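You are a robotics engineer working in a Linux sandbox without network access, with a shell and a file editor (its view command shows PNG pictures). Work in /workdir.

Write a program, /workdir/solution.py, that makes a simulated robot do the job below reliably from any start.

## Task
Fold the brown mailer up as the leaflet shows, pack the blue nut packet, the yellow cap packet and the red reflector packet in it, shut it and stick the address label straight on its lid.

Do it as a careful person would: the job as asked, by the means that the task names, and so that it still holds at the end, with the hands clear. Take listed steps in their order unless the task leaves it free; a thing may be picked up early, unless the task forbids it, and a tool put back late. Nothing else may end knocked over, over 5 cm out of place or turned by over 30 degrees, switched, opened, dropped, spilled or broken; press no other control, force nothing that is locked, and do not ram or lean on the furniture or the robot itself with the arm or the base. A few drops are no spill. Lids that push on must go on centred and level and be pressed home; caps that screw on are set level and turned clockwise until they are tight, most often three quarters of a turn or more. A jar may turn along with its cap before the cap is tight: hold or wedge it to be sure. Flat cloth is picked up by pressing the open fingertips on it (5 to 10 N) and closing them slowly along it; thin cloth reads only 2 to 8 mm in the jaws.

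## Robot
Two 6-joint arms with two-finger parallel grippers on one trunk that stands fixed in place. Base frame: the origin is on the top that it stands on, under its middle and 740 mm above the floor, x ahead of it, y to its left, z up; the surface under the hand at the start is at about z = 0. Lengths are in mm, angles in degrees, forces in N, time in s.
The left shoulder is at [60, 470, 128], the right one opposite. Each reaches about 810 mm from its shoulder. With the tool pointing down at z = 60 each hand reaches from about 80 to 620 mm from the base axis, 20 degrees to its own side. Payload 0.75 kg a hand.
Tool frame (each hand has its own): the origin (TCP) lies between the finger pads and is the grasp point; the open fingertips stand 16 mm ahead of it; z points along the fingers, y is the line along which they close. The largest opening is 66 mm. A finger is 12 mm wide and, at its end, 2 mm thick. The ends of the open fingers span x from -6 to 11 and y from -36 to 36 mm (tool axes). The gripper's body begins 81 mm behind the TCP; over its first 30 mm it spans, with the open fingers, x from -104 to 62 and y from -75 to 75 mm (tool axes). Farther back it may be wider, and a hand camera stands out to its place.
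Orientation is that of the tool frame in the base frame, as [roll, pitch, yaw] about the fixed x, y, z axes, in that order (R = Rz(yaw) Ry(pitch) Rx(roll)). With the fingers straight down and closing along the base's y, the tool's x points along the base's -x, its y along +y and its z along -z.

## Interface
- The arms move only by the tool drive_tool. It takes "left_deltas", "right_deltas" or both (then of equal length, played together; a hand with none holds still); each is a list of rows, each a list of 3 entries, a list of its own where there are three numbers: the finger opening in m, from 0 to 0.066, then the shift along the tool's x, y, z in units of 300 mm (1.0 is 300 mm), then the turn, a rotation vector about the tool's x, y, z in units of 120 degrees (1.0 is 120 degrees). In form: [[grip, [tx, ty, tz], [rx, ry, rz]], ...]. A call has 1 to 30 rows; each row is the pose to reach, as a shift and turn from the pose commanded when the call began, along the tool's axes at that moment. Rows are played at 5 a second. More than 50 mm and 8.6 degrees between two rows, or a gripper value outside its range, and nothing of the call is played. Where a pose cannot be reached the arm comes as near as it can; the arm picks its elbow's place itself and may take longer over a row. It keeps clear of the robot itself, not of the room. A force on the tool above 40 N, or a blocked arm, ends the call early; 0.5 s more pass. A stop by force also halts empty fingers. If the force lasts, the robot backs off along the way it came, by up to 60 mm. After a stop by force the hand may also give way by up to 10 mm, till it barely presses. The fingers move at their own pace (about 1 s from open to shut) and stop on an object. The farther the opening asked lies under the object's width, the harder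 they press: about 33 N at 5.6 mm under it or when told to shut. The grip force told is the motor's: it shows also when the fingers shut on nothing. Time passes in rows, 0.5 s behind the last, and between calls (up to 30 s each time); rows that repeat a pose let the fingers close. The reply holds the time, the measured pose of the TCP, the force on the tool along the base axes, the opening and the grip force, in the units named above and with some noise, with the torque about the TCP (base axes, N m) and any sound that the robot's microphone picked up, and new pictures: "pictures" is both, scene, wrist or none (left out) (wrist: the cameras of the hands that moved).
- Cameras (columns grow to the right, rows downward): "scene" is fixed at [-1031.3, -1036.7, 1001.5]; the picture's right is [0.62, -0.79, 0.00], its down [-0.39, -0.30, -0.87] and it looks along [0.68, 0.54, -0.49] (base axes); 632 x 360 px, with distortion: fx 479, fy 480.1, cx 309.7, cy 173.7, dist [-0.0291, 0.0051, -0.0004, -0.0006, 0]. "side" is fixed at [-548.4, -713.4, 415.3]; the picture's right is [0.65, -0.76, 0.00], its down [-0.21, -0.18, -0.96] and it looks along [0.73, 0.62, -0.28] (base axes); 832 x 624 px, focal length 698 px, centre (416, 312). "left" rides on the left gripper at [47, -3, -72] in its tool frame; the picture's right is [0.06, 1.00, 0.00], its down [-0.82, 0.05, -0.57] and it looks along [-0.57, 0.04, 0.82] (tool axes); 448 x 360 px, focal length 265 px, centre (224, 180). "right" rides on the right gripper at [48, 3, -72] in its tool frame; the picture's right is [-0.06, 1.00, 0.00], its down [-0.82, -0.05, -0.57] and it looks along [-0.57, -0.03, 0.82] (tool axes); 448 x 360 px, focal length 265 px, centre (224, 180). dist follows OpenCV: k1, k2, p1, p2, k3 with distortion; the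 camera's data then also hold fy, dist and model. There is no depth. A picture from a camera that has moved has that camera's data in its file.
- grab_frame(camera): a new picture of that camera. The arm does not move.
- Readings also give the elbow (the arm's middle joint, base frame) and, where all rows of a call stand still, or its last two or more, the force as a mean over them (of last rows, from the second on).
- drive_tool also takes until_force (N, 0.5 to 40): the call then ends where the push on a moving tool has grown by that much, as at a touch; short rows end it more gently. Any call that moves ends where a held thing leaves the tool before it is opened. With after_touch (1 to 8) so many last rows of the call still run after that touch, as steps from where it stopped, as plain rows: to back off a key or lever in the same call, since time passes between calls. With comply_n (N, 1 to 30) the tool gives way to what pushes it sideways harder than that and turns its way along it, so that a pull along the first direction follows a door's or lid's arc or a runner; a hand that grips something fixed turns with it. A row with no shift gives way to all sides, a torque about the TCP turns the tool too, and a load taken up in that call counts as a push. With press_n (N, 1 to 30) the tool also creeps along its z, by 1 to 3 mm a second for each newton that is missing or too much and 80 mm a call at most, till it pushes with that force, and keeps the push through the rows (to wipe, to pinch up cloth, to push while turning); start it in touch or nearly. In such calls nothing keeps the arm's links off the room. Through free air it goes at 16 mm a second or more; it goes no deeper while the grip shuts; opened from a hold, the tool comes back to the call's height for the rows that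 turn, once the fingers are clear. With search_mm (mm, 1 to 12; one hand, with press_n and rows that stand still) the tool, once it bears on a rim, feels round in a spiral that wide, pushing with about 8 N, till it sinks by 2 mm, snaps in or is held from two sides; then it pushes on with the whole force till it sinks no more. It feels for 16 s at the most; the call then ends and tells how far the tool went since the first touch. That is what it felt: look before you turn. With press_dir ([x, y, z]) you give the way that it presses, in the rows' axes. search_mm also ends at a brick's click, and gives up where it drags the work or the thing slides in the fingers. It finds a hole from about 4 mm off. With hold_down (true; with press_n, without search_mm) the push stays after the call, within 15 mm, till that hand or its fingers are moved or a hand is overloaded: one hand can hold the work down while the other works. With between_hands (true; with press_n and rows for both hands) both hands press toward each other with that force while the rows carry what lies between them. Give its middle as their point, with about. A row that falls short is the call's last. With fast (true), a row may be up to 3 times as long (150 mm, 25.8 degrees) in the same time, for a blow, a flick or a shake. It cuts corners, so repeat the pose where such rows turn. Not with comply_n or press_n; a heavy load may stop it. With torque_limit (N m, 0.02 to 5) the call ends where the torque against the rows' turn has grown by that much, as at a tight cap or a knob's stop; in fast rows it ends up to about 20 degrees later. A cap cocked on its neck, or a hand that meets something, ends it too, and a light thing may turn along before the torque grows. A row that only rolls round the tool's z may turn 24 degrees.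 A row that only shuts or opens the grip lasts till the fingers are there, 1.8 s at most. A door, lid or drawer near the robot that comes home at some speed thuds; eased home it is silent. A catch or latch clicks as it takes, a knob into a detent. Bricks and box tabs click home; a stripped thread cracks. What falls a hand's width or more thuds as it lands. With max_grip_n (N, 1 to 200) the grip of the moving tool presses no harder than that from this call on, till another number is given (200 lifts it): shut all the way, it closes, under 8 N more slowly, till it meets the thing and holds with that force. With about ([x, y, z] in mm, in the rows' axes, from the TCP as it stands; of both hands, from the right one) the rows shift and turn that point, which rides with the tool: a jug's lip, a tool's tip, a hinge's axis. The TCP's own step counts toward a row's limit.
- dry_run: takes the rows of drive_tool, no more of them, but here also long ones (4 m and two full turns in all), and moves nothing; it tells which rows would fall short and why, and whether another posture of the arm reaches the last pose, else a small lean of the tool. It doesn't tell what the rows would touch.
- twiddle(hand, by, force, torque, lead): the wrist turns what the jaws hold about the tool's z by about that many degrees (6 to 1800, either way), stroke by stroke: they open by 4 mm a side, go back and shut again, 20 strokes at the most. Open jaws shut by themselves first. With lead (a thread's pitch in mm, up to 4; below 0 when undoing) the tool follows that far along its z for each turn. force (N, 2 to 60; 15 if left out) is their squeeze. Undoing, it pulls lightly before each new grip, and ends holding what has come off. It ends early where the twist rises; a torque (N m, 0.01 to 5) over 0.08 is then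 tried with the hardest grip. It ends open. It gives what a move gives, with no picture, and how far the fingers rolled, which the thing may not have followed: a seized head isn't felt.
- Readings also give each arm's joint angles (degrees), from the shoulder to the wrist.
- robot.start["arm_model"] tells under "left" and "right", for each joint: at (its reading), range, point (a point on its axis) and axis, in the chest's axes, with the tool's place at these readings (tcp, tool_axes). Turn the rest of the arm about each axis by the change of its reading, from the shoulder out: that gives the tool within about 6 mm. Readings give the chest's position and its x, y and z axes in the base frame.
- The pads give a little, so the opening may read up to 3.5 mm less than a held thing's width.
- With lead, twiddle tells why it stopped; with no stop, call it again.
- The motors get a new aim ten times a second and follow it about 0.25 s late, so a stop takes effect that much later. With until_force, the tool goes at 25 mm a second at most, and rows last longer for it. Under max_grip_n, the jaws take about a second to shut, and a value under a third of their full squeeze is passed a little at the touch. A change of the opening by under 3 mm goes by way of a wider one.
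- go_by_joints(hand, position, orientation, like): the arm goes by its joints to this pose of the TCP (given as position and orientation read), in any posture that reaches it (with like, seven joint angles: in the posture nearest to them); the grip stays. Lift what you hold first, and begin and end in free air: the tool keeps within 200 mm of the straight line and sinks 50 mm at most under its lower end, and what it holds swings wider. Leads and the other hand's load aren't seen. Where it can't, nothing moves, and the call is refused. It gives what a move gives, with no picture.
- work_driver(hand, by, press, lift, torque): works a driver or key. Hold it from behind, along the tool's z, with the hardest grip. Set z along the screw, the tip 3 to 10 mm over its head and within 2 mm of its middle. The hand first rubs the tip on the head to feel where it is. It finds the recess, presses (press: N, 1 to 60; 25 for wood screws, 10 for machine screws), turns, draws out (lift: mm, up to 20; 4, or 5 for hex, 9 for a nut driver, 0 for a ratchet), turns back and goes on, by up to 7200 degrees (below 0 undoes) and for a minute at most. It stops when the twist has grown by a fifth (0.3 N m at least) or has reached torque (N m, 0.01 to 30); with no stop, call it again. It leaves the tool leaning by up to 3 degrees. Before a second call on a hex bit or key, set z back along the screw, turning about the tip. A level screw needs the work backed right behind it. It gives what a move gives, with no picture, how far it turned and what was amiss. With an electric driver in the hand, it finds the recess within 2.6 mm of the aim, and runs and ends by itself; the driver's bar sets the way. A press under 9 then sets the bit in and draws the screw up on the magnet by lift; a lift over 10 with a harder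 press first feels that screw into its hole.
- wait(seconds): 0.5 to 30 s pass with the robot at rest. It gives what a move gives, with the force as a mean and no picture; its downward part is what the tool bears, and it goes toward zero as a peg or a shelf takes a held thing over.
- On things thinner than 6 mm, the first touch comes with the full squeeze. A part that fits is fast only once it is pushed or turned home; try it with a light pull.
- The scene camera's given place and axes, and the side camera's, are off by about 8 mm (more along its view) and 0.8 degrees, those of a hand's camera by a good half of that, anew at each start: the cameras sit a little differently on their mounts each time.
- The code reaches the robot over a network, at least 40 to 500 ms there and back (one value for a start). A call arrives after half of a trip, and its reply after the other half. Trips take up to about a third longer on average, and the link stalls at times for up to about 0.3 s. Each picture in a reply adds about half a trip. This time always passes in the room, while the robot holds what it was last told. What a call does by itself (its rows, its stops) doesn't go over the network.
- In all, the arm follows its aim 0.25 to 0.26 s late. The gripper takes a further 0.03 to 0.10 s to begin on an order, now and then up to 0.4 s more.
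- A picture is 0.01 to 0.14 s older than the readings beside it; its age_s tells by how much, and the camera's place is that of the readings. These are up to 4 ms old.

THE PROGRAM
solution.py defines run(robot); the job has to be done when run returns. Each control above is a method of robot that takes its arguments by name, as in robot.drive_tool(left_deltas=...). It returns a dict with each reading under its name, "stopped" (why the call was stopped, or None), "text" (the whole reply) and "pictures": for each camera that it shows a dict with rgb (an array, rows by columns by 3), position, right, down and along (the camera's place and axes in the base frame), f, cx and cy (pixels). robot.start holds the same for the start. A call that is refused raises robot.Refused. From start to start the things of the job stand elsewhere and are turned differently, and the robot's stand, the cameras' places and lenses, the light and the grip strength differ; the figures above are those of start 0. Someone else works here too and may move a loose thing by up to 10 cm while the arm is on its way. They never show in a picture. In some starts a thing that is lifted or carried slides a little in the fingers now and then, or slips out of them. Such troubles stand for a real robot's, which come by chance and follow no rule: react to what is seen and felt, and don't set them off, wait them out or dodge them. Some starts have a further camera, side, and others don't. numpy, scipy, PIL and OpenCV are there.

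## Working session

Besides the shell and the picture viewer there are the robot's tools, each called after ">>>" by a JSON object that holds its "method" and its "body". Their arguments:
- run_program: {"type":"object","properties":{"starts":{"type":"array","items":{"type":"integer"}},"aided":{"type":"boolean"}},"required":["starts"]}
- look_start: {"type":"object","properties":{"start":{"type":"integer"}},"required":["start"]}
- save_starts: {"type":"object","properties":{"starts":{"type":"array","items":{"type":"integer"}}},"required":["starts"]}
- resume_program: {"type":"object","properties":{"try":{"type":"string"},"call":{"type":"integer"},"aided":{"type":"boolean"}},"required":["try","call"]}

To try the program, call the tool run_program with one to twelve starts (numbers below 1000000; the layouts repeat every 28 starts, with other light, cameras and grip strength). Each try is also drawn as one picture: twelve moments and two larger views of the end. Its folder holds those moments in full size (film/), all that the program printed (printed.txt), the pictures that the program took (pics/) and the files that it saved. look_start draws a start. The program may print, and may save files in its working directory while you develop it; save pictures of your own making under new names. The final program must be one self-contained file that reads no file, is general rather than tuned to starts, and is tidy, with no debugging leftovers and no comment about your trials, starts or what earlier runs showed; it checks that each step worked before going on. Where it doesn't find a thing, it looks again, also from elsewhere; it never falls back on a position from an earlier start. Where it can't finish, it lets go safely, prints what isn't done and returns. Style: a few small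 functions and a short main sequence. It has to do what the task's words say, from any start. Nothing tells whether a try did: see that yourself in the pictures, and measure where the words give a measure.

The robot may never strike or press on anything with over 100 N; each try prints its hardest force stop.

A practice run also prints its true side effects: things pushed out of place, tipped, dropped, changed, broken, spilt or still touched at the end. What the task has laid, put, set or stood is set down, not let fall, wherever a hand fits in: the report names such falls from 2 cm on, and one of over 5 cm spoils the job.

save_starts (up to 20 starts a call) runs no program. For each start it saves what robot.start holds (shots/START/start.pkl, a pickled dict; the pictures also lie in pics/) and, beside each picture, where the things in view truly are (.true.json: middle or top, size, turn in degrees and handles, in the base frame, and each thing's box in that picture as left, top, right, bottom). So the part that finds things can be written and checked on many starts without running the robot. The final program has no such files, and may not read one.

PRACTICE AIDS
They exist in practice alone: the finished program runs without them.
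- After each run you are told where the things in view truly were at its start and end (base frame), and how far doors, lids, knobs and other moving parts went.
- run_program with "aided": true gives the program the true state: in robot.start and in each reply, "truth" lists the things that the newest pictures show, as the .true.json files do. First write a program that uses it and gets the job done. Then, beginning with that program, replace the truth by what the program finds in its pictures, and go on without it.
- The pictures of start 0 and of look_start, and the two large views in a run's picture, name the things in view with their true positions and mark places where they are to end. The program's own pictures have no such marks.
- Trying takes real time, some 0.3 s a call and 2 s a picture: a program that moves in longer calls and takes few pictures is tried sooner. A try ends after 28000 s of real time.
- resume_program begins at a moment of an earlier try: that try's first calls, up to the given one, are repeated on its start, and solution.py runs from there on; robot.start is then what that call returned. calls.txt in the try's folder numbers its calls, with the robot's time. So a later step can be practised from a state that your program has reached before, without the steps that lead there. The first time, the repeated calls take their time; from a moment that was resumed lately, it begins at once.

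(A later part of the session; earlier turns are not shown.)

>>> {"method": "run_program", "body": {"starts": [0], "aided": true}}

```text
start 0: the program ran to its end; ended at 97 s after 29 calls; force stops 0; side effects: spares box is still touched; picture: runs/023_start0/film.png
truly, at the start (base frame, mm): brown mailer middle [102.0, 191.0, 2.0], turned -83.0 degrees; blue nut packet middle [17.0, -185.0, 20.0], turned 3.0 degrees; brown mailer inside top [106.0, 192.0, 3.0], turned -83.0 degrees; yellow cap packet middle [28.0, -265.0, 20.0], turned 7.0 degrees; red reflector packet middle [120.0, -217.0, 20.0], turned -83.0 degrees; address label middle [217.0, -209.0, 87.0], turned -85.0 degrees; brown mailer right lid wing middle [284.0, 103.0, 2.0], turned to 0.0 degrees (shut 90.0, open 0.0); brown mailer right back ear middle [200.0, 82.0, 2.0], turned to 0.0 degrees (shut 90.0, open 0.0); brown mailer right inner wall middle [124.0, -1.0, 2.0], turned to 0.0 degrees (shut 90.0, open 0.0); label feeder middle [260.0, -206.0, 49.0], turned -85.0 degrees; brown mailer right wall top middle [120.0, 31.0, 2.0], turned to 0.0 degrees (shut 90.0, open 0.0); brown mailer right outer wall middle [116.0, 64.0, 2.0], turned to -0.0 degrees (shut 90.0, open 0.0); brown mailer lid middle [271.0, 211.0, 2.0], turned to -0.0 degrees (shut 90.0, open 0.0); mailer leaflet middle [520.0, 153.0, 133.0], turned -94.0 degrees; brown mailer back wall middle [187.0, 201.0, 2.0], turned to -0.0 degrees (shut 90.0, open 0.0); brown mailer tuck flap middle [351.0, 220.0, 2.0], turned to -0.0 degrees (shut 90.0, open 0.0)
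truly, at the end (base frame, mm): brown mailer middle [116.0, 199.0, 2.0], turned -88.0 degrees; blue nut packet middle [17.0, -185.0, 20.0], turned 3.0 degrees; brown mailer inside top [120.0, 199.0, 3.0], turned -88.0 degrees; yellow cap packet middle [28.0, -265.0, 20.0], turned 7.0 degrees; red reflector packet middle [120.0, -217.0, 20.0], turned -83.0 degrees; address label middle [217.0, -209.0, 87.0], turned -85.0 degrees; brown mailer right outer wall middle [121.0, 71.0, 2.0], turned to 0.8 degrees (shut 90.0, open 0.0); brown mailer right back ear middle [205.0, 82.0, 2.0], turned to 1.3 degrees (shut 90.0, open 0.0); brown mailer right wall top middle [122.0, 38.0, 2.0], turned to 0.0 degrees (shut 90.0, open 0.0); brown mailer left front ear middle [32.0, 316.0, 17.0], turned to 0.0 degrees (shut 90.0, open 0.0); brown mailer front wall middle [35.0, 196.0, 17.0], turned to 32.3 degrees (shut 90.0, open 0.0); brown mailer right inner wall middle [123.0, 6.0, 3.0], turned to -0.0 degrees (shut 90.0, open 0.0); brown mailer back wall middle [203.0, 202.0, 2.0], turned to 0.0 degrees (shut 90.0, open 0.0); brown mailer right front ear middle [40.0, 76.0, 17.0], turned to -0.1 degrees (shut 90.0, open 0.0); brown mailer left outer wall middle [112.0, 327.0, 2.0], turned to -0.0 degrees (shut 90.0, open 0.0); brown mailer right lid wing middle [291.0, 96.0, 2.0], turned to 1.3 degrees (shut 90.0, open 0.0)
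truly, parts that move: brown mailer right lid wing turns from 90 (shut) to 0 (open) degrees: 0 at the start, 0 to 1.4 on the way, 1.3 at the end; brown mailer right back ear turns from 90 (shut) to 0 (open) degrees: 0 at the start, 0 to 2.7 on the way, 1.3 at the end; brown mailer right inner wall turns from 90 (shut) to 0 (open) degrees: 0 at the start, 0 to 0 on the way, -0 at the end; brown mailer right wall top turns from 90 (shut) to 0 (open) degrees: 0 at the start, 0 to 0.1 on the way, 0 at the end; brown mailer right outer wall turns from 90 (shut) to 0 (open) degrees: -0 at the start, -0 to 3.8 on the way, 0.8 at the end; brown mailer lid turns from 90 (shut) to 0 (open) degrees: -0 at the start, -0 to -0 on the way, -0 at the end; brown mailer back wall turns from 90 (shut) to 0 (open) degrees: -0 at the start, -0 to 0.3 on the way, 0 at the end; brown mailer tuck flap turns from 90 (shut) to 0 (open) degrees: -0 at the start, -0 to -0 on the way, -0 at the end
roll-10 t=16.1 box=[101. 191.],7.0,tilt0 L tip=[-52.1  45.    2. ] err=[-0.2  0.1 -0.5] F=[-1.5 -4.3 11.6] g=62.2 front=14.0
roll-22 t=19.8 box=[101. 191.],7.0,tilt0 L tip=[-52.2  45.    2.4] err=[-0.1 -0.  -0.4] F=[-2.1 -1.6 24.2] g=61.4 front=26.4
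roll-35 t=22.1 box=[101. 191.],7.0,tilt0 L tip=[-52.   45.1   2.8] err=[ 0.3  0.2 -0.5] F=[-3.3  4.  26.6] g=60.2 front=39.9 Rfrontear=-3.5
rel t=27.8 box=[107. 192.],6.0,tilt0 L tip=[-58.2  43.2   8. ] err=[ 0.7 -0.1 -1.1] F=[ 0.5 -0.9 -2.3] g=65.8 front=17.5
hold t=37.8 box=[108. 197.],6.0,tilt0 R tip=[ 34.7 -91.8   0.7] err=[ 1.4 -1.7 -3.2] F=[ 0.9  3.8 23.8] g=0.0 front=17.5
fold90 t=43.9 box=[118. 200.],1.0,tilt3 L tip=[-79.5  65.   48.9] err=[-3.5  2.3 -0.8] F=[-3.2 -0.2  0. ] g=66.0 front=67.3 Rbackear=2.7 Rfrontear=-2.9 Router=3.8
rel t=47.0 box=[117. 199.],1.0,tilt0 L tip=[-115.    58.7   24.2] err=[ 0.4 -0.4  0.3] F=[1.1 1.4 0.7] g=65.8 front=32.3
fold120 t=51.7 box=[117. 199.],2.0,tilt0 L tip=[16.  70.6 44.5] err=[-0.   0.2  0.6] F=[-0.5 -0.3  1.8] g=65.8 front=32.3
rel t=55.4 box=[117. 199.],2.0,tilt0 L tip=[-110.4   61.3   32.3] err=[-0.7 -0.1  1.5] F=[ 1.1  0.9 -0.4] g=65.8 front=32.3
fold150 t=61.1 box=[117. 199.],2.0,tilt0 L tip=[27.9 72.7 23.6] err=[0.5 1.3 0.5] F=[-0.8 -0.3  0.5] g=65.8 front=32.3
rel t=65.2 box=[117. 199.],2.0,tilt0 L tip=[-103.6   61.4   37.7] err=[ 0.5 -0.4  0.6] F=[ 1.9  2.2 -0.1] g=65.8 front=32.3
fold165 t=71.1 box=[117. 199.],2.0,tilt0 L tip=[-34.   67.7  14.2] err=[-0.4  1.   0.5] F=[-0.3 -0.3  2.2] g=65.8 front=32.3
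rel t=75.2 box=[117. 199.],2.0,tilt0 L tip=[-99.9  62.   41.2] err=[1.  0.  1.5] F=[ 1.6  1.9 -1.1] g=65.8 front=32.3
fold175 t=82.8 box=[117. 199.],2.0,tilt0 L tip=[33.4 72.1  8.5] err=[-0.   0.3  1.5] F=[-0.4 -0.3  0.8] g=65.8 front=32.3
rel t=86.7 box=[117. 199.],2.0,tilt0 L tip=[-94.4  62.7  45.1] err=[-0.6  0.1  0.9] F=[ 1.   1.7 -0.1] g=65.8 front=32.3
fold180 t=92.8 box=[117. 199.],2.0,tilt0 L tip=[-32.1  67.3   5.2] err=[-0.2  0.5  0.4] F=[ 0.3 -0.4  1.4] g=65.8 front=32.3
rel t=97.1 box=[116. 199.],2.0,tilt0 L tip=[-96.   61.3  43.4] err=[ 0.5 -0.9  1.2] F=[ 1.1  1.5 -1.2] g=65.8 front=32.3
```

```bash
cd /workdir; ls; ls dev runs; wc -l dev/*.py
```

```text
__pycache__
bundle.pkl
cal.pkl
dev
fing.pkl
parts.py
pics
runs
shots
solution.py
start0
tab.py
dev:
arm.py
bot0.py
box.py
bundle.py
dbg.py
e1.py
e2.py
e3.py
e4.py
e5.py
e6.py
e7.py
e8.py
fing.py
flat.py
geo.py
kin0.py
lib0.py
mk.sh
mont.py
rect.py
t.py

runs:
003_start0
004_start0
004_start1
004_start2
005_start0
006_start0
007_start0
008_start0
009_start0
010_start0
011_start0
012_start0
013_start0
014_start0
015_start0
016_start0
017_start0
018_start0
019_start0
020_start0
021_start0
022_start0
023_start0
  154 dev/arm.py
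   36 dev/bot0.py
   44 dev/box.py
   50 dev/bundle.py
   31 dev/dbg.py
   14 dev/e1.py
   37 dev/e2.py
   21 dev/e3.py
   30 dev/e4.py
   16 dev/e5.py
   33 dev/e6.py
   31 dev/e7.py
   31 dev/e8.py
   59 dev/fing.py
   64 dev/flat.py
  128 dev/geo.py
   21 dev/kin0.py
   46 dev/lib0.py
   15 dev/mont.py
   35 dev/rect.py
   16 dev/t.py
  912 total
```

```bash
cd /workdir; cat dev/geo.py dev/box.py dev/arm.py
```

```text
import re
from typing import NamedTuple

import cv2
import numpy as np
from scipy.optimize import least_squares
from scipy.spatial.transform import Rotation

# ---------------------------------------------------------------- geometry (mm, degrees)

AXES = {'x': (1., 0., 0.), 'y': (0., 1., 0.), 'z': (0., 0., 1.)}


def unit(v):
    v = np.asarray(v, float)
    return v / np.linalg.norm(v)


def turn(axis, degrees, about=(0, 0, 0)):
    """The 4x4 transform that turns about an axis through a point."""
    T = np.eye(4)
    T[:3, :3] = cv2.Rodrigues(unit(AXES[axis] if isinstance(axis, str) else axis) * np.radians(degrees))[0]
    T[:3, 3] = about - T[:3, :3] @ about
    return T


def shift(x, y, z):
    T = np.eye(4)
    T[:3, 3] = x, y, z
    return T


def twist(v):
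    """The transform of three shifts and a rotation vector."""
    T = shift(*v[:3])
    T[:3, :3] = cv2.Rodrigues(np.radians(v[3:6]))[0]
    return T


def untwist(T):
    return np.r_[T[:3, 3], np.degrees(Rotation.from_matrix(T[:3, :3]).as_rotvec())]


def inv(T):
    return np.linalg.inv(T)


def apply(T, points):
    return np.asarray(points, float) @ T[:3, :3].T + T[:3, 3]


def planar(x, y, yaw):
    return shift(x, y, 0) @ turn('z', yaw)


def blend(A, B, share):
    T = A @ twist(np.r_[0, 0, 0, untwist(inv(A) @ B)[3:] * share])
    T[:3, 3] = A[:3, 3] + (B[:3, 3] - A[:3, 3]) * share
    return T


# ---------------------------------------------------------------- the arms

SHOULDER = {'left': (60, 470, 127.9), 'right': (60, -470, 127.9)}
UPPER_ARM, ELBOW_OFFSET, FOREARM, HAND = 300., 59.55, 300., 199.75
JOINT_LOW = np.array([-175, -104, 2, -175, -105, -175])
JOINT_HIGH = np.array([175, 70, 178, 175, 126, 175])


def links(side, q):
    """The frames of the six joints and, last, of the tool."""
    steps = (shift(*SHOULDER[side]) @ turn('z', q[0]), turn('y', q[1]),
             shift(ELBOW_OFFSET, 0, UPPER_ARM) @ turn('y', q[2]), turn('z', q[3]),
             shift(0, 0, FOREARM) @ turn('y', q[4]), turn('z', q[5]), shift(0, 0, HAND))
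    frames = [steps[0]]
    for step in steps[1:]:
        frames.append(frames[-1] @ step)
    return frames


def forward(side, q):
    return links(side, q)[-1]


def joints_for(side, T, near=None):
    """The joint angles that put the tool at T, or None where it is out of reach."""
    w = T[:3, 3] - HAND * T[:3, 2] - SHOULDER[side]
    upper, dist = np.hypot(UPPER_ARM, ELBOW_OFFSET), np.linalg.norm(w)
    cos = (dist ** 2 - upper ** 2 - FOREARM ** 2) / (2 * upper * FOREARM)
    if abs(cos) >= 1:
        return None
    bend, slant = np.arccos(cos), np.arctan2(ELBOW_OFFSET, UPPER_ARM)
    lean = np.arctan2(np.hypot(w[0], w[1]), w[2]) - np.arctan2(FOREARM * np.sin(bend), upper + FOREARM * cos)
    q = np.degrees([np.arctan2(w[1], w[0]), lean - slant, bend + slant])
    M = (turn('z', q[0]) @ turn('y', q[1] + q[2]))[:3, :3].T @ T[:3, :3]
    a, b, c = np.degrees([np.arctan2(M[1, 2], M[0, 2]), np.arccos(np.clip(M[2, 2], -1, 1)),
                          np.arctan2(M[2, 1], -M[2, 0])])
    options = [np.r_[q, a, b, c], np.r_[q, a % 360 - 180, -b, c % 360 - 180]]
    q = options[0] if near is None else min(options, key=lambda o: np.abs(o - near).sum())
    return q if np.all(q > JOINT_LOW) and np.all(q < JOINT_HIGH) else None


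def read_joints(reply, side):
    q = np.delete(reply[side + '_joint angles'], 2)
    return q * (-1, 1, 1, -1, 1, -1) if side == 'left' else q


def read_pose(reply, side):
    T = shift(*reply[side + '_position'])
    T[:3, :3] = Rotation.from_euler('xyz', reply[side + '_orientation'], degrees=True).as_matrix()
    return T


def camera_pose(picture):
    T = shift(*picture['position'])
    T[:3, :3] = Rotation.from_matrix(np.array([picture['right'], picture['down'], picture['along']]).T).as_matrix()
    return T


def project(picture, points):
    """Pixels of points given in the camera's frame."""
    return points[..., :2] / np.maximum(points[..., 2:], 1.) * picture['f'] + (picture['cx'] - .5, picture['cy'] - .5)


def rays(picture, pixels):
    xy = (np.asarray(pixels, float) - (picture['cx'] - .5, picture['cy'] - .5)) / picture['f']
    return np.concatenate([xy, np.ones_like(xy[..., :1])], -1)


# ---------------------------------------------------------------- the mailer
# Its frame lies on the table under the middle of the base; x runs to the lid, y to the left.

CARD = 3.


def mirrored(half):
    return half + [(x, -y) for x, y in reversed(half)]


def build_panels():
    """name: (parent, a point of its crease, the crease's axis, outline on the flat blank)."""
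    ear = [(58.5, 94.7), (58.5, 143), (62, 147), (97, 147), (110.5, 123), (112.5, 94.7)]
    notch = [(-115.5, 10), (-111, 9), (-107, 5.5), (-105.5, 0.1)]
    panels = {
        'base': (None, None, None, mirrored([(-56.5, 98), (56.5, 98)])),
        'front': ('base', (-56.5, 0), (0, 1, 0), mirrored(notch[::-1] + [(-115.5, 94.7), (-56.5, 94.7)])),
        'back': ('base', (56.5, 0), (0, -1, 0), mirrored([(56.5, 94.7), (115.5, 94.7)])),
        'lid': ('back', (115.5, 0), (0, -1, 0), mirrored([(115.5, 87), (225, 87)])),
        'tuck': ('lid', (225, 0), (0, -1, 0), mirrored([(225, 83), (257, 83), (267, 80.3), (274.3, 73), (277, 63)]))}
    for s, sign in (('left', 1), ('right', -1)):
        for name, parent, crease, outline in (
                ('front ear', 'front', 94.7, [(-x, y) for x, y in ear[::-1]]),
                ('back ear', 'back', 94.7, ear),
                ('wing', 'lid', 87, [(116.5, 87), (120, 103), (130, 116), (145, 128), (165, 137), (200, 137), (218, 87)]),
                ('outer', 'base', 98, [(-56.5, 98), (-56.5, 157), (56.5, 157), (56.5, 98)]),
                ('top', s + ' outer', 157, [(-53, 157), (-53, 163.7), (53, 163.7), (53, 157)]),
                ('inner', s + ' top', 163.7, [(-53, 163.7), (-49.5, 221), (49.5, 221), (53, 163.7)])):
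            panels[s + ' ' + name] = (parent, (0, sign * crease), (sign, 0, 0), [(x, sign * y) for x, y in outline[::sign]])
    return panels


PANELS = build_panels()


def panel_frames(angles):
    """For each panel, the transform from the flat blank to its folded place."""
    frames = {'base': np.eye(4)}
    for name, (parent, point, axis, _) in PANELS.items():
        if parent:
            frames[name] = frames[parent] @ turn(axis, angles.get(name, 0), np.r_[point, CARD / 2])
    return frames


# ---------------------------------------------------------------- moving the arms

SIDES = ('left', 'right')
DOWN = np.diag([-1., 1., -1., 1.])
TIP = np.array([3.4, 0, 16.3])          # the middle of the shut fingertips, in the tool frame
OPEN = 66.
JOINT_AXES = (2, 1, 1, 2, 1, 2)
STIFFNESS = np.array([200., 340, 320, 60, 120, 40])     # N m a radian


class Trouble(Exception):
    """A step has not worked."""


def droop_and_drag(side, q):
    """How far each joint sags under the arm's weight, and how far friction lets it trail its command."""
    frames = links(side, q)
    out = frames[0][:3, 0]
    weights = ((7.8, frames[1], (20, 0, 200)), (3.1, frames[2], (0, 0, 100)), (4., frames[3], (0, 0, 250)),
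               (10., frames[5], (-18, 0, 93)))
    shoulder, elbow = (sum(w * (apply(F, c) - frames[j][:3, 3]) @ out for w, F, c in weights[j - 1:]) / 1000
                       for j in (1, 2))
    return np.array([0, .09 * shoulder, .11 * elbow, 0, 0, 0]), np.array([.18, .1 + .063 * abs(shoulder), .47, .2, .26, .2])


class Aim(NamedTuple):
    """What a hand is to do: its true pose, its opening and the force (N, base axes) that its fingertips exert."""
    pose: np.ndarray
    grip: float
    push: np.ndarray


class Arm:
    """One arm. Its poses are where the tool truly is: the readings, corrected by the joints' offsets."""

    def __init__(self, side, reply):
        self.side, self.offsets, self.bearing = side, np.zeros(6), 0.
        self.read(reply)
        self.command, self.way = read_pose(reply, side), np.zeros(6)
        self.aim = Aim(self.pose, min(self.gap, OPEN), np.zeros(3))

    def read(self, reply):
        q = read_joints(reply, self.side)
        fine = joints_for(self.side, read_pose(reply, self.side), q)
        self.q = fine if fine is not None and np.abs(fine - q).max() < .5 else q
        self.gap, self.force = reply[self.side + '_finger_gap'], np.array(reply[self.side + '_contact_force'])

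    @property
    def pose(self):
        return forward(self.side, self.q + self.offsets)

    @property
    def goal(self):
        return self.aim.pose

    def joints(self, aim, near):
        """The joint readings that reach a pose, with what the joints yield under the push added."""
        q = joints_for(self.side, aim.pose, near)
        if q is None:
            raise Trouble(f'the {self.side} hand cannot reach {aim.pose[:3, 3].round()}')
        tip = apply(aim.pose, TIP + (0, self.bearing, 0))
        torques = [np.cross(tip - F[:3, 3], aim.push) @ F[:3, k] for F, k in zip(links(self.side, q), JOINT_AXES)]
        return q - self.offsets + np.degrees(np.array(torques) / 1000 / STIFFNESS)

    def commands(self, aims):
        """For each aim, the command that brings the soft arm there, and the way its joints last moved."""
        q, way, out = self.joints(self.aim, self.q), self.way, []
        for aim in aims:
            last, q = q, self.joints(aim, q)
            way = np.clip(way + (q - last) / .2, -1, 1)
            droop, drag = droop_and_drag(self.side, q)
            out.append((forward(self.side, q - droop + drag * way), way))
        return out

    def learn(self, share):
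        """In free air: take what is left between aim and reading into the idea of the command."""
        droop, drag = droop_and_drag(self.side, self.q)
        self.command = blend(self.command, forward(self.side, self.q - droop + drag * self.way), share)

    def track(self, path, grip=None, push=None, mm=30, degrees=6):
        """Rows along a path of poses; a pose may come as (pose, push) or (pose, push, grip)."""
        start, rows = self.aim._replace(grip=self.aim.grip if grip is None else grip), []
        for point in path:
            T, force, gap = (*point, None)[:3] if isinstance(point, tuple) else (point, push, None)
            end = Aim(T, start.grip if gap is None else gap, start.push if force is None else np.array(force, float))
            way = untwist(inv(start.pose) @ T)
            n = int(np.ceil(max(1, np.linalg.norm(way[:3]) / mm, np.linalg.norm(way[3:]) / degrees,
                                np.linalg.norm(end.push - start.push) / 4)))
            rows += [Aim(blend(start.pose, T, i / n), end.grip, start.push + (end.push - start.push) * i / n)
                     for i in range(1, n + 1)]
            start = end
        return rows


class Rig:
    def __init__(self, robot):
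        self.robot, self.reply = robot, robot.start
        self.arms = {side: Arm(side, robot.start) for side in SIDES}
        self.left, self.right = self.arms.values()

    def take(self, reply):
        self.reply = reply
        for arm in self.arms.values():
            arm.read(reply)
        return reply

    def play(self, tracks, pictures='none', **options):
        """Plays {arm: aims}, one row each. Returns why it was stopped, if it was."""
        count = max(map(len, tracks.values()))
        for first in range(0, count, 30):
            rows, plans = {}, {}
            for arm, track in tracks.items():
                aims = (track + track[-1:] * count)[first:min(first + 30, count)]
                plans[arm] = aims, arm.commands(aims)
                moves = [untwist(inv(arm.command) @ C) for C, _ in plans[arm][1]]
                rows[arm.side + '_deltas'] = [[aim.grip / 1000, (m[:3] / 300).tolist(), (m[3:] / 120).tolist()]
                                              for aim, m in zip(aims, moves)]
            last = first + 30 >= count
            stopped = self.take(self.robot.drive_tool(pictures=pictures if last else 'none', **rows, **options))['stopped']
            for arm, (aims, commands) in plans.items():
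                if stopped:
                    self.after_stop(arm, aims, commands, stopped)
                else:
                    arm.aim, (arm.command, arm.way) = aims[-1], commands[-1]
            if stopped:
                print(stopped)
                return stopped
        return None

    def after_stop(self, arm, aims, commands, why):
        found = re.search(r'row (\d+)', why)
        row = min(int(found.group(1)), len(aims)) - 1 if found else len(aims) - 1
        here, end = read_pose(self.reply, arm.side), commands[row][0]
        begin = commands[row - 1][0] if row else arm.command
        line = end[:3, 3] - begin[:3, 3]
        share = np.clip((here[:3, 3] - begin[:3, 3]) @ line / max(line @ line, 1e-6), -2, 1)
        arm.command = blend(begin, end, share) if "row's line" in why else here
        arm.aim, arm.way = Aim(arm.pose, aims[row].grip, np.zeros(3)), commands[row][1]

    def move(self, paths, grip=None, push=None, mm=30, degrees=6, free=False, **options):
        """Moves {arm: path}; the hands start together."""
        stopped = self.play({arm: arm.track(path, grip, push, mm, degrees) for arm, path in paths.items()}, **options)
        if free and not stopped:
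            for arm in paths:
                arm.learn(.5)
        return stopped

    def go(self, arm, *path, **options):
        return self.move({arm: path or [arm.goal]}, **options)

    def wait(self, seconds):
        self.take(self.robot.wait(seconds=seconds))
```

```bash
cd /workdir; cat dev/dbg.py dev/e8.py dev/mk.sh dev/mont.py; cat dev/flat.py
```

```text
import pickle
np.set_printoptions(precision=1, suppress=True, linewidth=170)
OFFS = {0: ([0.35, -0.49, 0.27, -1.12, -0.09, 0.21], [0.65, 0.1, -0.46, -1.65, 0.35, -1.88])}
def truth(rig):
    return {t['name'].replace('brown mailer ', '').replace('brown mailer', 'base').replace(' wall', '').replace('lid wing', 'wing').replace(' flap', ''): t for t in rig.reply['truth']}
def true_box(rig):
    m = truth(rig)['base']; return planar(m['centre'][0], m['centre'][1], m['yaw'] + 90)
def angles(rig):
    return {k: t['now'] for k, t in truth(rig).items() if 'now' in t}
def show(rig, tag, *arms):
    B = true_box(rig); s = f"{tag} t={rig.reply['clock']} box={B[:2, 3]},{truth(rig)['base']['yaw'] + 90},tilt{truth(rig)['base']['tilt']}"
    for a in arms:
        s += f" {a.side[0].upper()} tip={min((apply(inv(B) @ a.pose, TIP + (0, k * a.gap / 2, 0)) for k in (1, -1)), key=lambda p: p[2])} err={a.pose[:3, 3] - a.goal[:3, 3]} F={a.force} g={a.gap}"
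    print(s, ' '.join(f"{k.replace('left ', 'L').replace('right ', 'R').replace(' ', '')}={v:.1f}" for k, v in sorted(angles(rig).items()) if abs(v) > 1.5))
def hand(point, heading, tilt, finger=0., roll=0):
    """Tool pose: the tip of a finger (y offset) at point; the fingers lean toward heading and close along it."""
    return shift(*point) @ turn('z', heading - 90) @ turn('x', tilt) @ turn('z', roll) @ DOWN @ shift(*-(TIP + (0, finger, 0)))
def begin(robot, n=0):
    rig = Rig(robot)
    for a, o in zip((rig.left, rig.right), OFFS[n]):
        a.offsets = np.array(o); a.aim = a.aim._replace(pose=a.pose)
    return rig, rig.left, rig.right
def at(H, a, r, off=0.):
    a = np.radians(a)
    return apply(H, (r * np.cos(a) + off * np.sin(a), 0, 1.5 + r * np.sin(a) - off * np.cos(a)))
UP = np.array([0, 0, 1.])
def bear(rig, arm, want, tries=3):
    for _ in range(tries):
        if abs(want - arm.force[2]) < 3: return
        rig.go(arm, push=np.r_[arm.aim.push[:2], max(arm.aim.push[2] - (want - arm.force[2]) * .8, -want - 15)])
def run(robot):
    rig, L, R = begin(robot)
    def span(tilt, g, x=-3.5, z=2.5): return H @ hand((x, 0, z), 180, tilt, finger=s * g / 2, roll=90 - 90 * s)
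    def rear(a, r, off, tilt): return H @ hand(at(np.eye(4), a, r, off), 180, tilt, finger=-s * 33, roll=90 - 90 * s)
    rig.go(L, shift(200, 250, 220) @ DOWN)
    crease, length, s, tilt = (-56.5, 45, 180), 59, 1, 2.6
    B = true_box(rig); H = B @ planar(*crease); g = length + 3
    rig.go(L, span(tilt, 66, z=50), span(tilt, 66, z=20), free=True, grip=66)
    rig.go(L, span(tilt, 66, z=8), mm=12, free=True, pictures='wrist')
    L.bearing = 20 * s
    rig.go(L, span(tilt, 66), (span(tilt, 66), -16 * UP), mm=3); bear(rig, L, 22)
    rig.go(L, *[span(tilt, g)] * 6, grip=45, max_grip_n=8); bear(rig, L, 22)
    for a in (-10, -22, -35):
        rig.go(L, span(a, g), degrees=2); show(rig, f'roll{a}', L); bear(rig, L, 22, 1)
    ok = L.gap >= length - 4
    rig.go(L, (span(a * .5, g), -10 * UP), degrees=3)
    rig.go(L, (span(a * .5, 66, z=9), 0 * UP), *[span(a * .5, 66, z=9)] * 2, grip=66, max_grip_n=200); show(rig, 'rel', L)
    L.bearing = 0
    if not ok: return
    B = true_box(rig); H = B @ planar(-56.5, 75, 180)
    hold = lambda z: B @ hand((35, -85, z), 90, 35, roll=0)
    rig.move({L: [span(0, 66, z=50), rear(10, 72, 3, 35)], R: [shift(300, -150, 250) @ DOWN, hold(60), hold(20)]}, free=True)
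    rig.go(R, *[hold(20)] * 4, hold(4), (hold(4), (0, 0, -20)), mm=4, grip=0); show(rig, 'hold', R)
    last = 10
    tilt = lambda b: np.interp(b, (40, 100), (35, 0))
    rig.go(L, rear(10, 48, 3, 35), mm=6)
    for top in (90, 120, 150, 165, 175, 180):
        rig.go(L, *[rear(b, 48 if b < 130 else 40, 2, tilt(b)) for b in range(last, top + 1, 5)], mm=8); show(rig, f'fold{top}', L)
        last = top // 3
        rig.go(L, *[rear(b, 48, 2, tilt(b)) for b in range(top, last - 1, -10)], mm=10); show(rig, f'rel', L)
        if top == 165: rig.go(L, pictures='both')
#!/bin/sh
cd /workdir; cat dev/geo.py dev/box.py dev/arm.py dev/dbg.py "$@" > solution.py; python3 -m py_compile solution.py
import sys,glob
from PIL import Image, ImageDraw
def mont(files,out,cols=3,scale=1.0,rot=False):
    ims=[Image.open(f).convert('RGB') for f in files]
    if rot: ims=[m.rotate(180) for m in ims]
    w=int(max(m.width for m in ims)*scale);h=int(max(m.height for m in ims)*scale)
    W=Image.new('RGB',(w*cols,h*((len(ims)+cols-1)//cols)))
    for i,(m,f) in enumerate(zip(ims,files)):
        m=m.resize((int(m.width*scale),int(m.height*scale)),Image.LANCZOS)
        ImageDraw.Draw(m).text((3,3),f.split('/')[-1][:-4],fill=(255,255,0))
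        W.paste(m,((i%cols)*w,(i//cols)*h))
    W.save(out)
if __name__=='__main__':
    a=sys.argv[1:]
    mont(a[3:],'/workdir/pics/m.png',int(a[0]),float(a[1]),a[2]=='r')

def blank_mask(scale, pad=0):
    mask = np.zeros((int(500 * scale), int(460 * scale)), np.uint8)
    for *_, outline in PANELS.values():
        cv2.fillPoly(mask, [np.round((np.array(outline)[:, ::-1] + (230, 170)) * scale * 16).astype(np.int32)], 1, shift=4)
    return mask


def blank_edge():
    """Points along the flat blank's rim, with their outward normals."""
    mask, points, normals = blank_mask(2), [], []
    for *_, outline in PANELS.values():
        for a, b in zip(np.array(outline, float), np.roll(outline, -1, 0)):
            length = np.linalg.norm(b - a)
            n = np.array([a[1] - b[1], b[0] - a[0]]) / length
            for t in np.arange(2, length - 1.5, 3.):
                p = a + (b - a) * t / length
                if not any(mask[tuple(np.round((p + n * d + (170, 230)) * 2).astype(int))] for d in (2, 4, 6)):
                    points.append(np.r_[p, CARD])
                    normals.append(np.r_[n, 0])
    return np.array(points), np.array(normals)


def warmth(rgb):
    f = cv2.GaussianBlur(rgb.astype(np.float32), (0, 0), .7) + 4
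    return np.log(f[..., 0] / f[..., 2]), f.mean(2)


def sample(image, pixels):
    shape = pixels.shape[:-1]
    p = pixels.reshape(-1, shape[-1], 2).astype(np.float32)
    return cv2.remap(image, p[..., 0], p[..., 1], cv2.INTER_LINEAR, borderMode=cv2.BORDER_CONSTANT, borderValue=np.nan).reshape(shape)

RIM = blank_edge()

def fit_flat(picture, T, reaches=(25, 12, 6, 3, 3)):
    """T: blank in camera."""
    warm, light = warmth(picture['rgb'])
    dark = np.nanpercentile(light, 80) * .4
    P0, N = RIM
    for reach in reaches:
        eye = inv(T)[:3, 3]
        P = P0.copy(); P[((eye - P) * N).sum(1) > 0, 2] = 0
        u = project(picture, apply(T, P)); n = project(picture, apply(T, P + np.cross(N, (0, 0, 1)))) - u
        n = np.c_[-n[:, 1], n[:, 0]]; n /= np.linalg.norm(n, axis=1)[:, None]
        n *= np.sign(((project(picture, apply(T, P + N)) - u) * n).sum(1))[:, None]
        d = np.arange(-reach - 3, reach + 3.1, .5)
        px = u[:, None] + n[:, None] * d[:, None]
        w, l = sample(warm, px), sample(light, px)
        g = (w[:, :-12] - w[:, 12:]); g1 = (w[:, 4:-8] - w[:, 8:-4])
        ok = (g > .25) & (l[:, 12:] > dark) & (l[:, :-12] > dark)
        score = np.where(ok, g1, 0); score = np.nan_to_num(score)
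        k = score.argmax(1); good = (score.max(1) > .1) & (k > 0) & (k < score.shape[1] - 1) & (apply(T, P)[:, 2] > 20)
        i = np.flatnonzero(good); k = k[i]
        if len(i) < 20: return None
        a, b, c = score[i, k - 1], score[i, k], score[i, k + 1]
        off = d[6:-6][k] + .25 * (a - c) / np.minimum(a - 2 * b + c, -1e-6)
        target = u[i] + n[i] * off[:, None]
        f = lambda v: ((project(picture, apply(twist(v) @ T, P[i])) - target) * n[i]).sum(1)
        s = least_squares(f, np.zeros(6), loss='cauchy', f_scale=max(reach / 6, .5))
        T = twist(s.x) @ T
    res = f(s.x * 0)
    J = s.jac
    return T, dict(n=int((np.abs(res) < 1).sum()), rms=np.median(np.abs(res)), P=P[i], target=target, nrm=n[i], res=res, cov=np.linalg.inv(J.T @ J))
```

View /workdir/start0/pics/000_side.png

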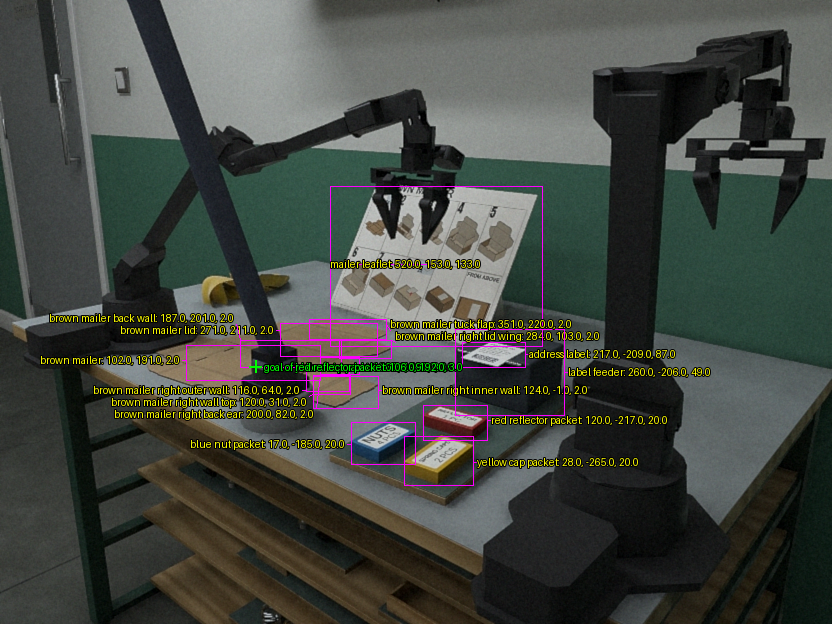

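```bash
cd /workdir; cat shots/0/pics/*scene*.true.json | python3 -c "
import json,sys
d=json.load(sys.stdin)
for t in d['things']: print({k:v for k,v in t.items() if k!='box'})"; ls pics | head -50; ls runs/023_start0 runs/023_start0/film; cat runs/023_start0/printed.txt
```

```text
{'name': 'brown mailer', 'centre': [102.0, 191.0, 2.0], 'size': [196.0, 113.0, 3.0], 'yaw': -83.0, 'tilt': 0, 'foot_top_z': [0.0, 3.0]}
{'name': 'blue nut packet', 'centre': [17.0, -185.0, 20.0], 'size': [70.0, 45.0, 16.0], 'yaw': 3.0, 'tilt': 0, 'foot_top_z': [12.0, 28.0]}
{'name': 'brown mailer inside', 'top': [106.0, 192.0, 3.0], 'size': [152.0, 86.0], 'yaw': -83.0}
{'name': 'yellow cap packet', 'centre': [28.0, -265.0, 20.0], 'size': [80.0, 46.0, 16.0], 'yaw': 7.0, 'tilt': 0, 'foot_top_z': [12.0, 28.0]}
{'name': 'red reflector packet', 'centre': [120.0, -217.0, 20.0], 'size': [75.0, 40.0, 16.0], 'yaw': -83.0, 'tilt': 0, 'foot_top_z': [12.0, 28.0]}
{'name': 'address label', 'centre': [217.0, -209.0, 87.0], 'size': [56.0, 80.0, 0.0], 'yaw': -85.0, 'tilt': 0, 'foot_top_z': [86.0, 88.0]}
{'name': 'brown mailer right lid wing', 'centre': [284.0, 103.0, 2.0], 'handles': [[298.0, 84.0, 2.0]], 'moves': 'turns', 'axis': [-0.99, -0.12, 0.0], 'pivot': [279.0, 124.0, 2.0], 'now': 0.0, 'shut_open': [90.0, 0.0]}
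{'name': 'brown mailer right back ear', 'centre': [200.0, 82.0, 2.0], 'handles': [[198.0, 62.0, 2.0]], 'moves': 'turns', 'axis': [-0.99, -0.12, 0.0], 'pivot': [199.0, 107.0, 2.0], 'now': 0.0, 'shut_open': [90.0, 0.0]}
{'name': 'brown mailer right inner wall', 'centre': [124.0, -1.0, 2.0], 'handles': [[126.0, -22.0, 2.0]], 'moves': 'turns', 'axis': [-0.99, -0.12, 0.0], 'pivot': [121.0, 28.0, 2.0], 'now': 0.0, 'shut_open': [90.0, 0.0]}
{'name': 'label feeder', 'centre': [260.0, -206.0, 49.0], 'size': [120.0, 118.0, 75.0], 'yaw': -85.0, 'tilt': 0, 'foot_top_z': [12.0, 87.0]}
{'name': 'brown mailer right wall top', 'centre': [120.0, 31.0, 2.0], 'moves': 'turns', 'axis': [-0.99, -0.12, 0.0], 'pivot': [120.0, 35.0, 2.0], 'now': 0.0, 'shut_open': [90.0, 0.0]}
{'name': 'brown mailer right outer wall', 'centre': [116.0, 64.0, 2.0], 'moves': 'turns', 'axis': [-0.99, -0.12, 0.0], 'pivot': [113.0, 94.0, 2.0], 'now': -0.0, 'shut_open': [90.0, 0.0]}
{'name': 'brown mailer lid', 'centre': [271.0, 211.0, 2.0], 'moves': 'turns', 'axis': [0.12, -0.99, 0.0], 'pivot': [216.0, 205.0, 2.0], 'now': -0.0, 'shut_open': [90.0, 0.0]}
{'name': 'mailer leaflet', 'centre': [520.0, 153.0, 133.0], 'size': [420.0, 193.0, 265.0], 'yaw': -94.0, 'tilt': 0, 'foot_top_z': [0.0, 265.0]}
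{'name': 'brown mailer back wall', 'centre': [187.0, 201.0, 2.0], 'moves': 'turns', 'axis': [0.12, -0.99, 0.0], 'pivot': [158.0, 198.0, 2.0], 'now': -0.0, 'shut_open': [90.0, 0.0]}
{'name': 'brown mailer tuck flap', 'centre': [351.0, 220.0, 2.0], 'handles': [[369.0, 223.0, 2.0]], 'moves': 'turns', 'axis': [0.12, -0.99, 0.0], 'pivot': [325.0, 217.0, 2.0], 'now': -0.0, 'shut_open': [90.0, 0.0]}
m.png
m2.png
runs/023_start0:
calls.txt
film
film.png
pics
printed.txt
solution.py

runs/023_start0/film:
00_0s.png
01_6s.png
02_20s.png
03_26s.png
04_34s.png
05_40s.png
06_55s.png
07_61s.png
08_71s.png
09_76s.png
10_93s.png
11_97s.png
roll-10 t=16.1 box=[101. 191.],7.0,tilt0 L tip=[-52.1  45.    2. ] err=[-0.2  0.1 -0.5] F=[-1.5 -4.3 11.6] g=62.2 front=14.0
roll-22 t=19.8 box=[101. 191.],7.0,tilt0 L tip=[-52.2  45.    2.4] err=[-0.1 -0.  -0.4] F=[-2.1 -1.6 24.2] g=61.4 front=26.4
roll-35 t=22.1 box=[101. 191.],7.0,tilt0 L tip=[-52.   45.1   2.8] err=[ 0.3  0.2 -0.5] F=[-3.3  4.  26.6] g=60.2 front=39.9 Rfrontear=-3.5
rel t=27.8 box=[107. 192.],6.0,tilt0 L tip=[-58.2  43.2   8. ] err=[ 0.7 -0.1 -1.1] F=[ 0.5 -0.9 -2.3] g=65.8 front=17.5
hold t=37.8 box=[108. 197.],6.0,tilt0 R tip=[ 34.7 -91.8   0.7] err=[ 1.4 -1.7 -3.2] F=[ 0.9  3.8 23.8] g=0.0 front=17.5
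fold90 t=43.9 box=[118. 200.],1.0,tilt3 L tip=[-79.5  65.   48.9] err=[-3.5  2.3 -0.8] F=[-3.2 -0.2  0. ] g=66.0 front=67.3 Rbackear=2.7 Rfrontear=-2.9 Router=3.8
rel t=47.0 box=[117. 199.],1.0,tilt0 L tip=[-115.    58.7   24.2] err=[ 0.4 -0.4  0.3] F=[1.1 1.4 0.7] g=65.8 front=32.3
fold120 t=51.7 box=[117. 199.],2.0,tilt0 L tip=[16.  70.6 44.5] err=[-0.   0.2  0.6] F=[-0.5 -0.3  1.8] g=65.8 front=32.3
rel t=55.4 box=[117. 199.],2.0,tilt0 L tip=[-110.4   61.3   32.3] err=[-0.7 -0.1  1.5] F=[ 1.1  0.9 -0.4] g=65.8 front=32.3
fold150 t=61.1 box=[117. 199.],2.0,tilt0 L tip=[27.9 72.7 23.6] err=[0.5 1.3 0.5] F=[-0.8 -0.3  0.5] g=65.8 front=32.3
rel t=65.2 box=[117. 199.],2.0,tilt0 L tip=[-103.6   61.4   37.7] err=[ 0.5 -0.4  0.6] F=[ 1.9  2.2 -0.1] g=65.8 front=32.3
fold165 t=71.1 box=[117. 199.],2.0,tilt0 L tip=[-34.   67.7  14.2] err=[-0.4  1.   0.5] F=[-0.3 -0.3  2.2] g=65.8 front=32.3
rel t=75.2 box=[117. 199.],2.0,tilt0 L tip=[-99.9  62.   41.2] err=[1.  0.  1.5] F=[ 1.6  1.9 -1.1] g=65.8 front=32.3
fold175 t=82.8 box=[117. 199.],2.0,tilt0 L tip=[33.4 72.1  8.5] err=[-0.   0.3  1.5] F=[-0.4 -0.3  0.8] g=65.8 front=32.3
rel t=86.7 box=[117. 199.],2.0,tilt0 L tip=[-94.4  62.7  45.1] err=[-0.6  0.1  0.9] F=[ 1.   1.7 -0.1] g=65.8 front=32.3
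fold180 t=92.8 box=[117. 199.],2.0,tilt0 L tip=[-32.1  67.3   5.2] err=[-0.2  0.5  0.4] F=[ 0.3 -0.4  1.4] g=65.8 front=32.3
rel t=97.1 box=[116. 199.],2.0,tilt0 L tip=[-96.   61.3  43.4] err=[ 0.5 -0.9  1.2] F=[ 1.1  1.5 -1.2] g=65.8 front=32.3
```

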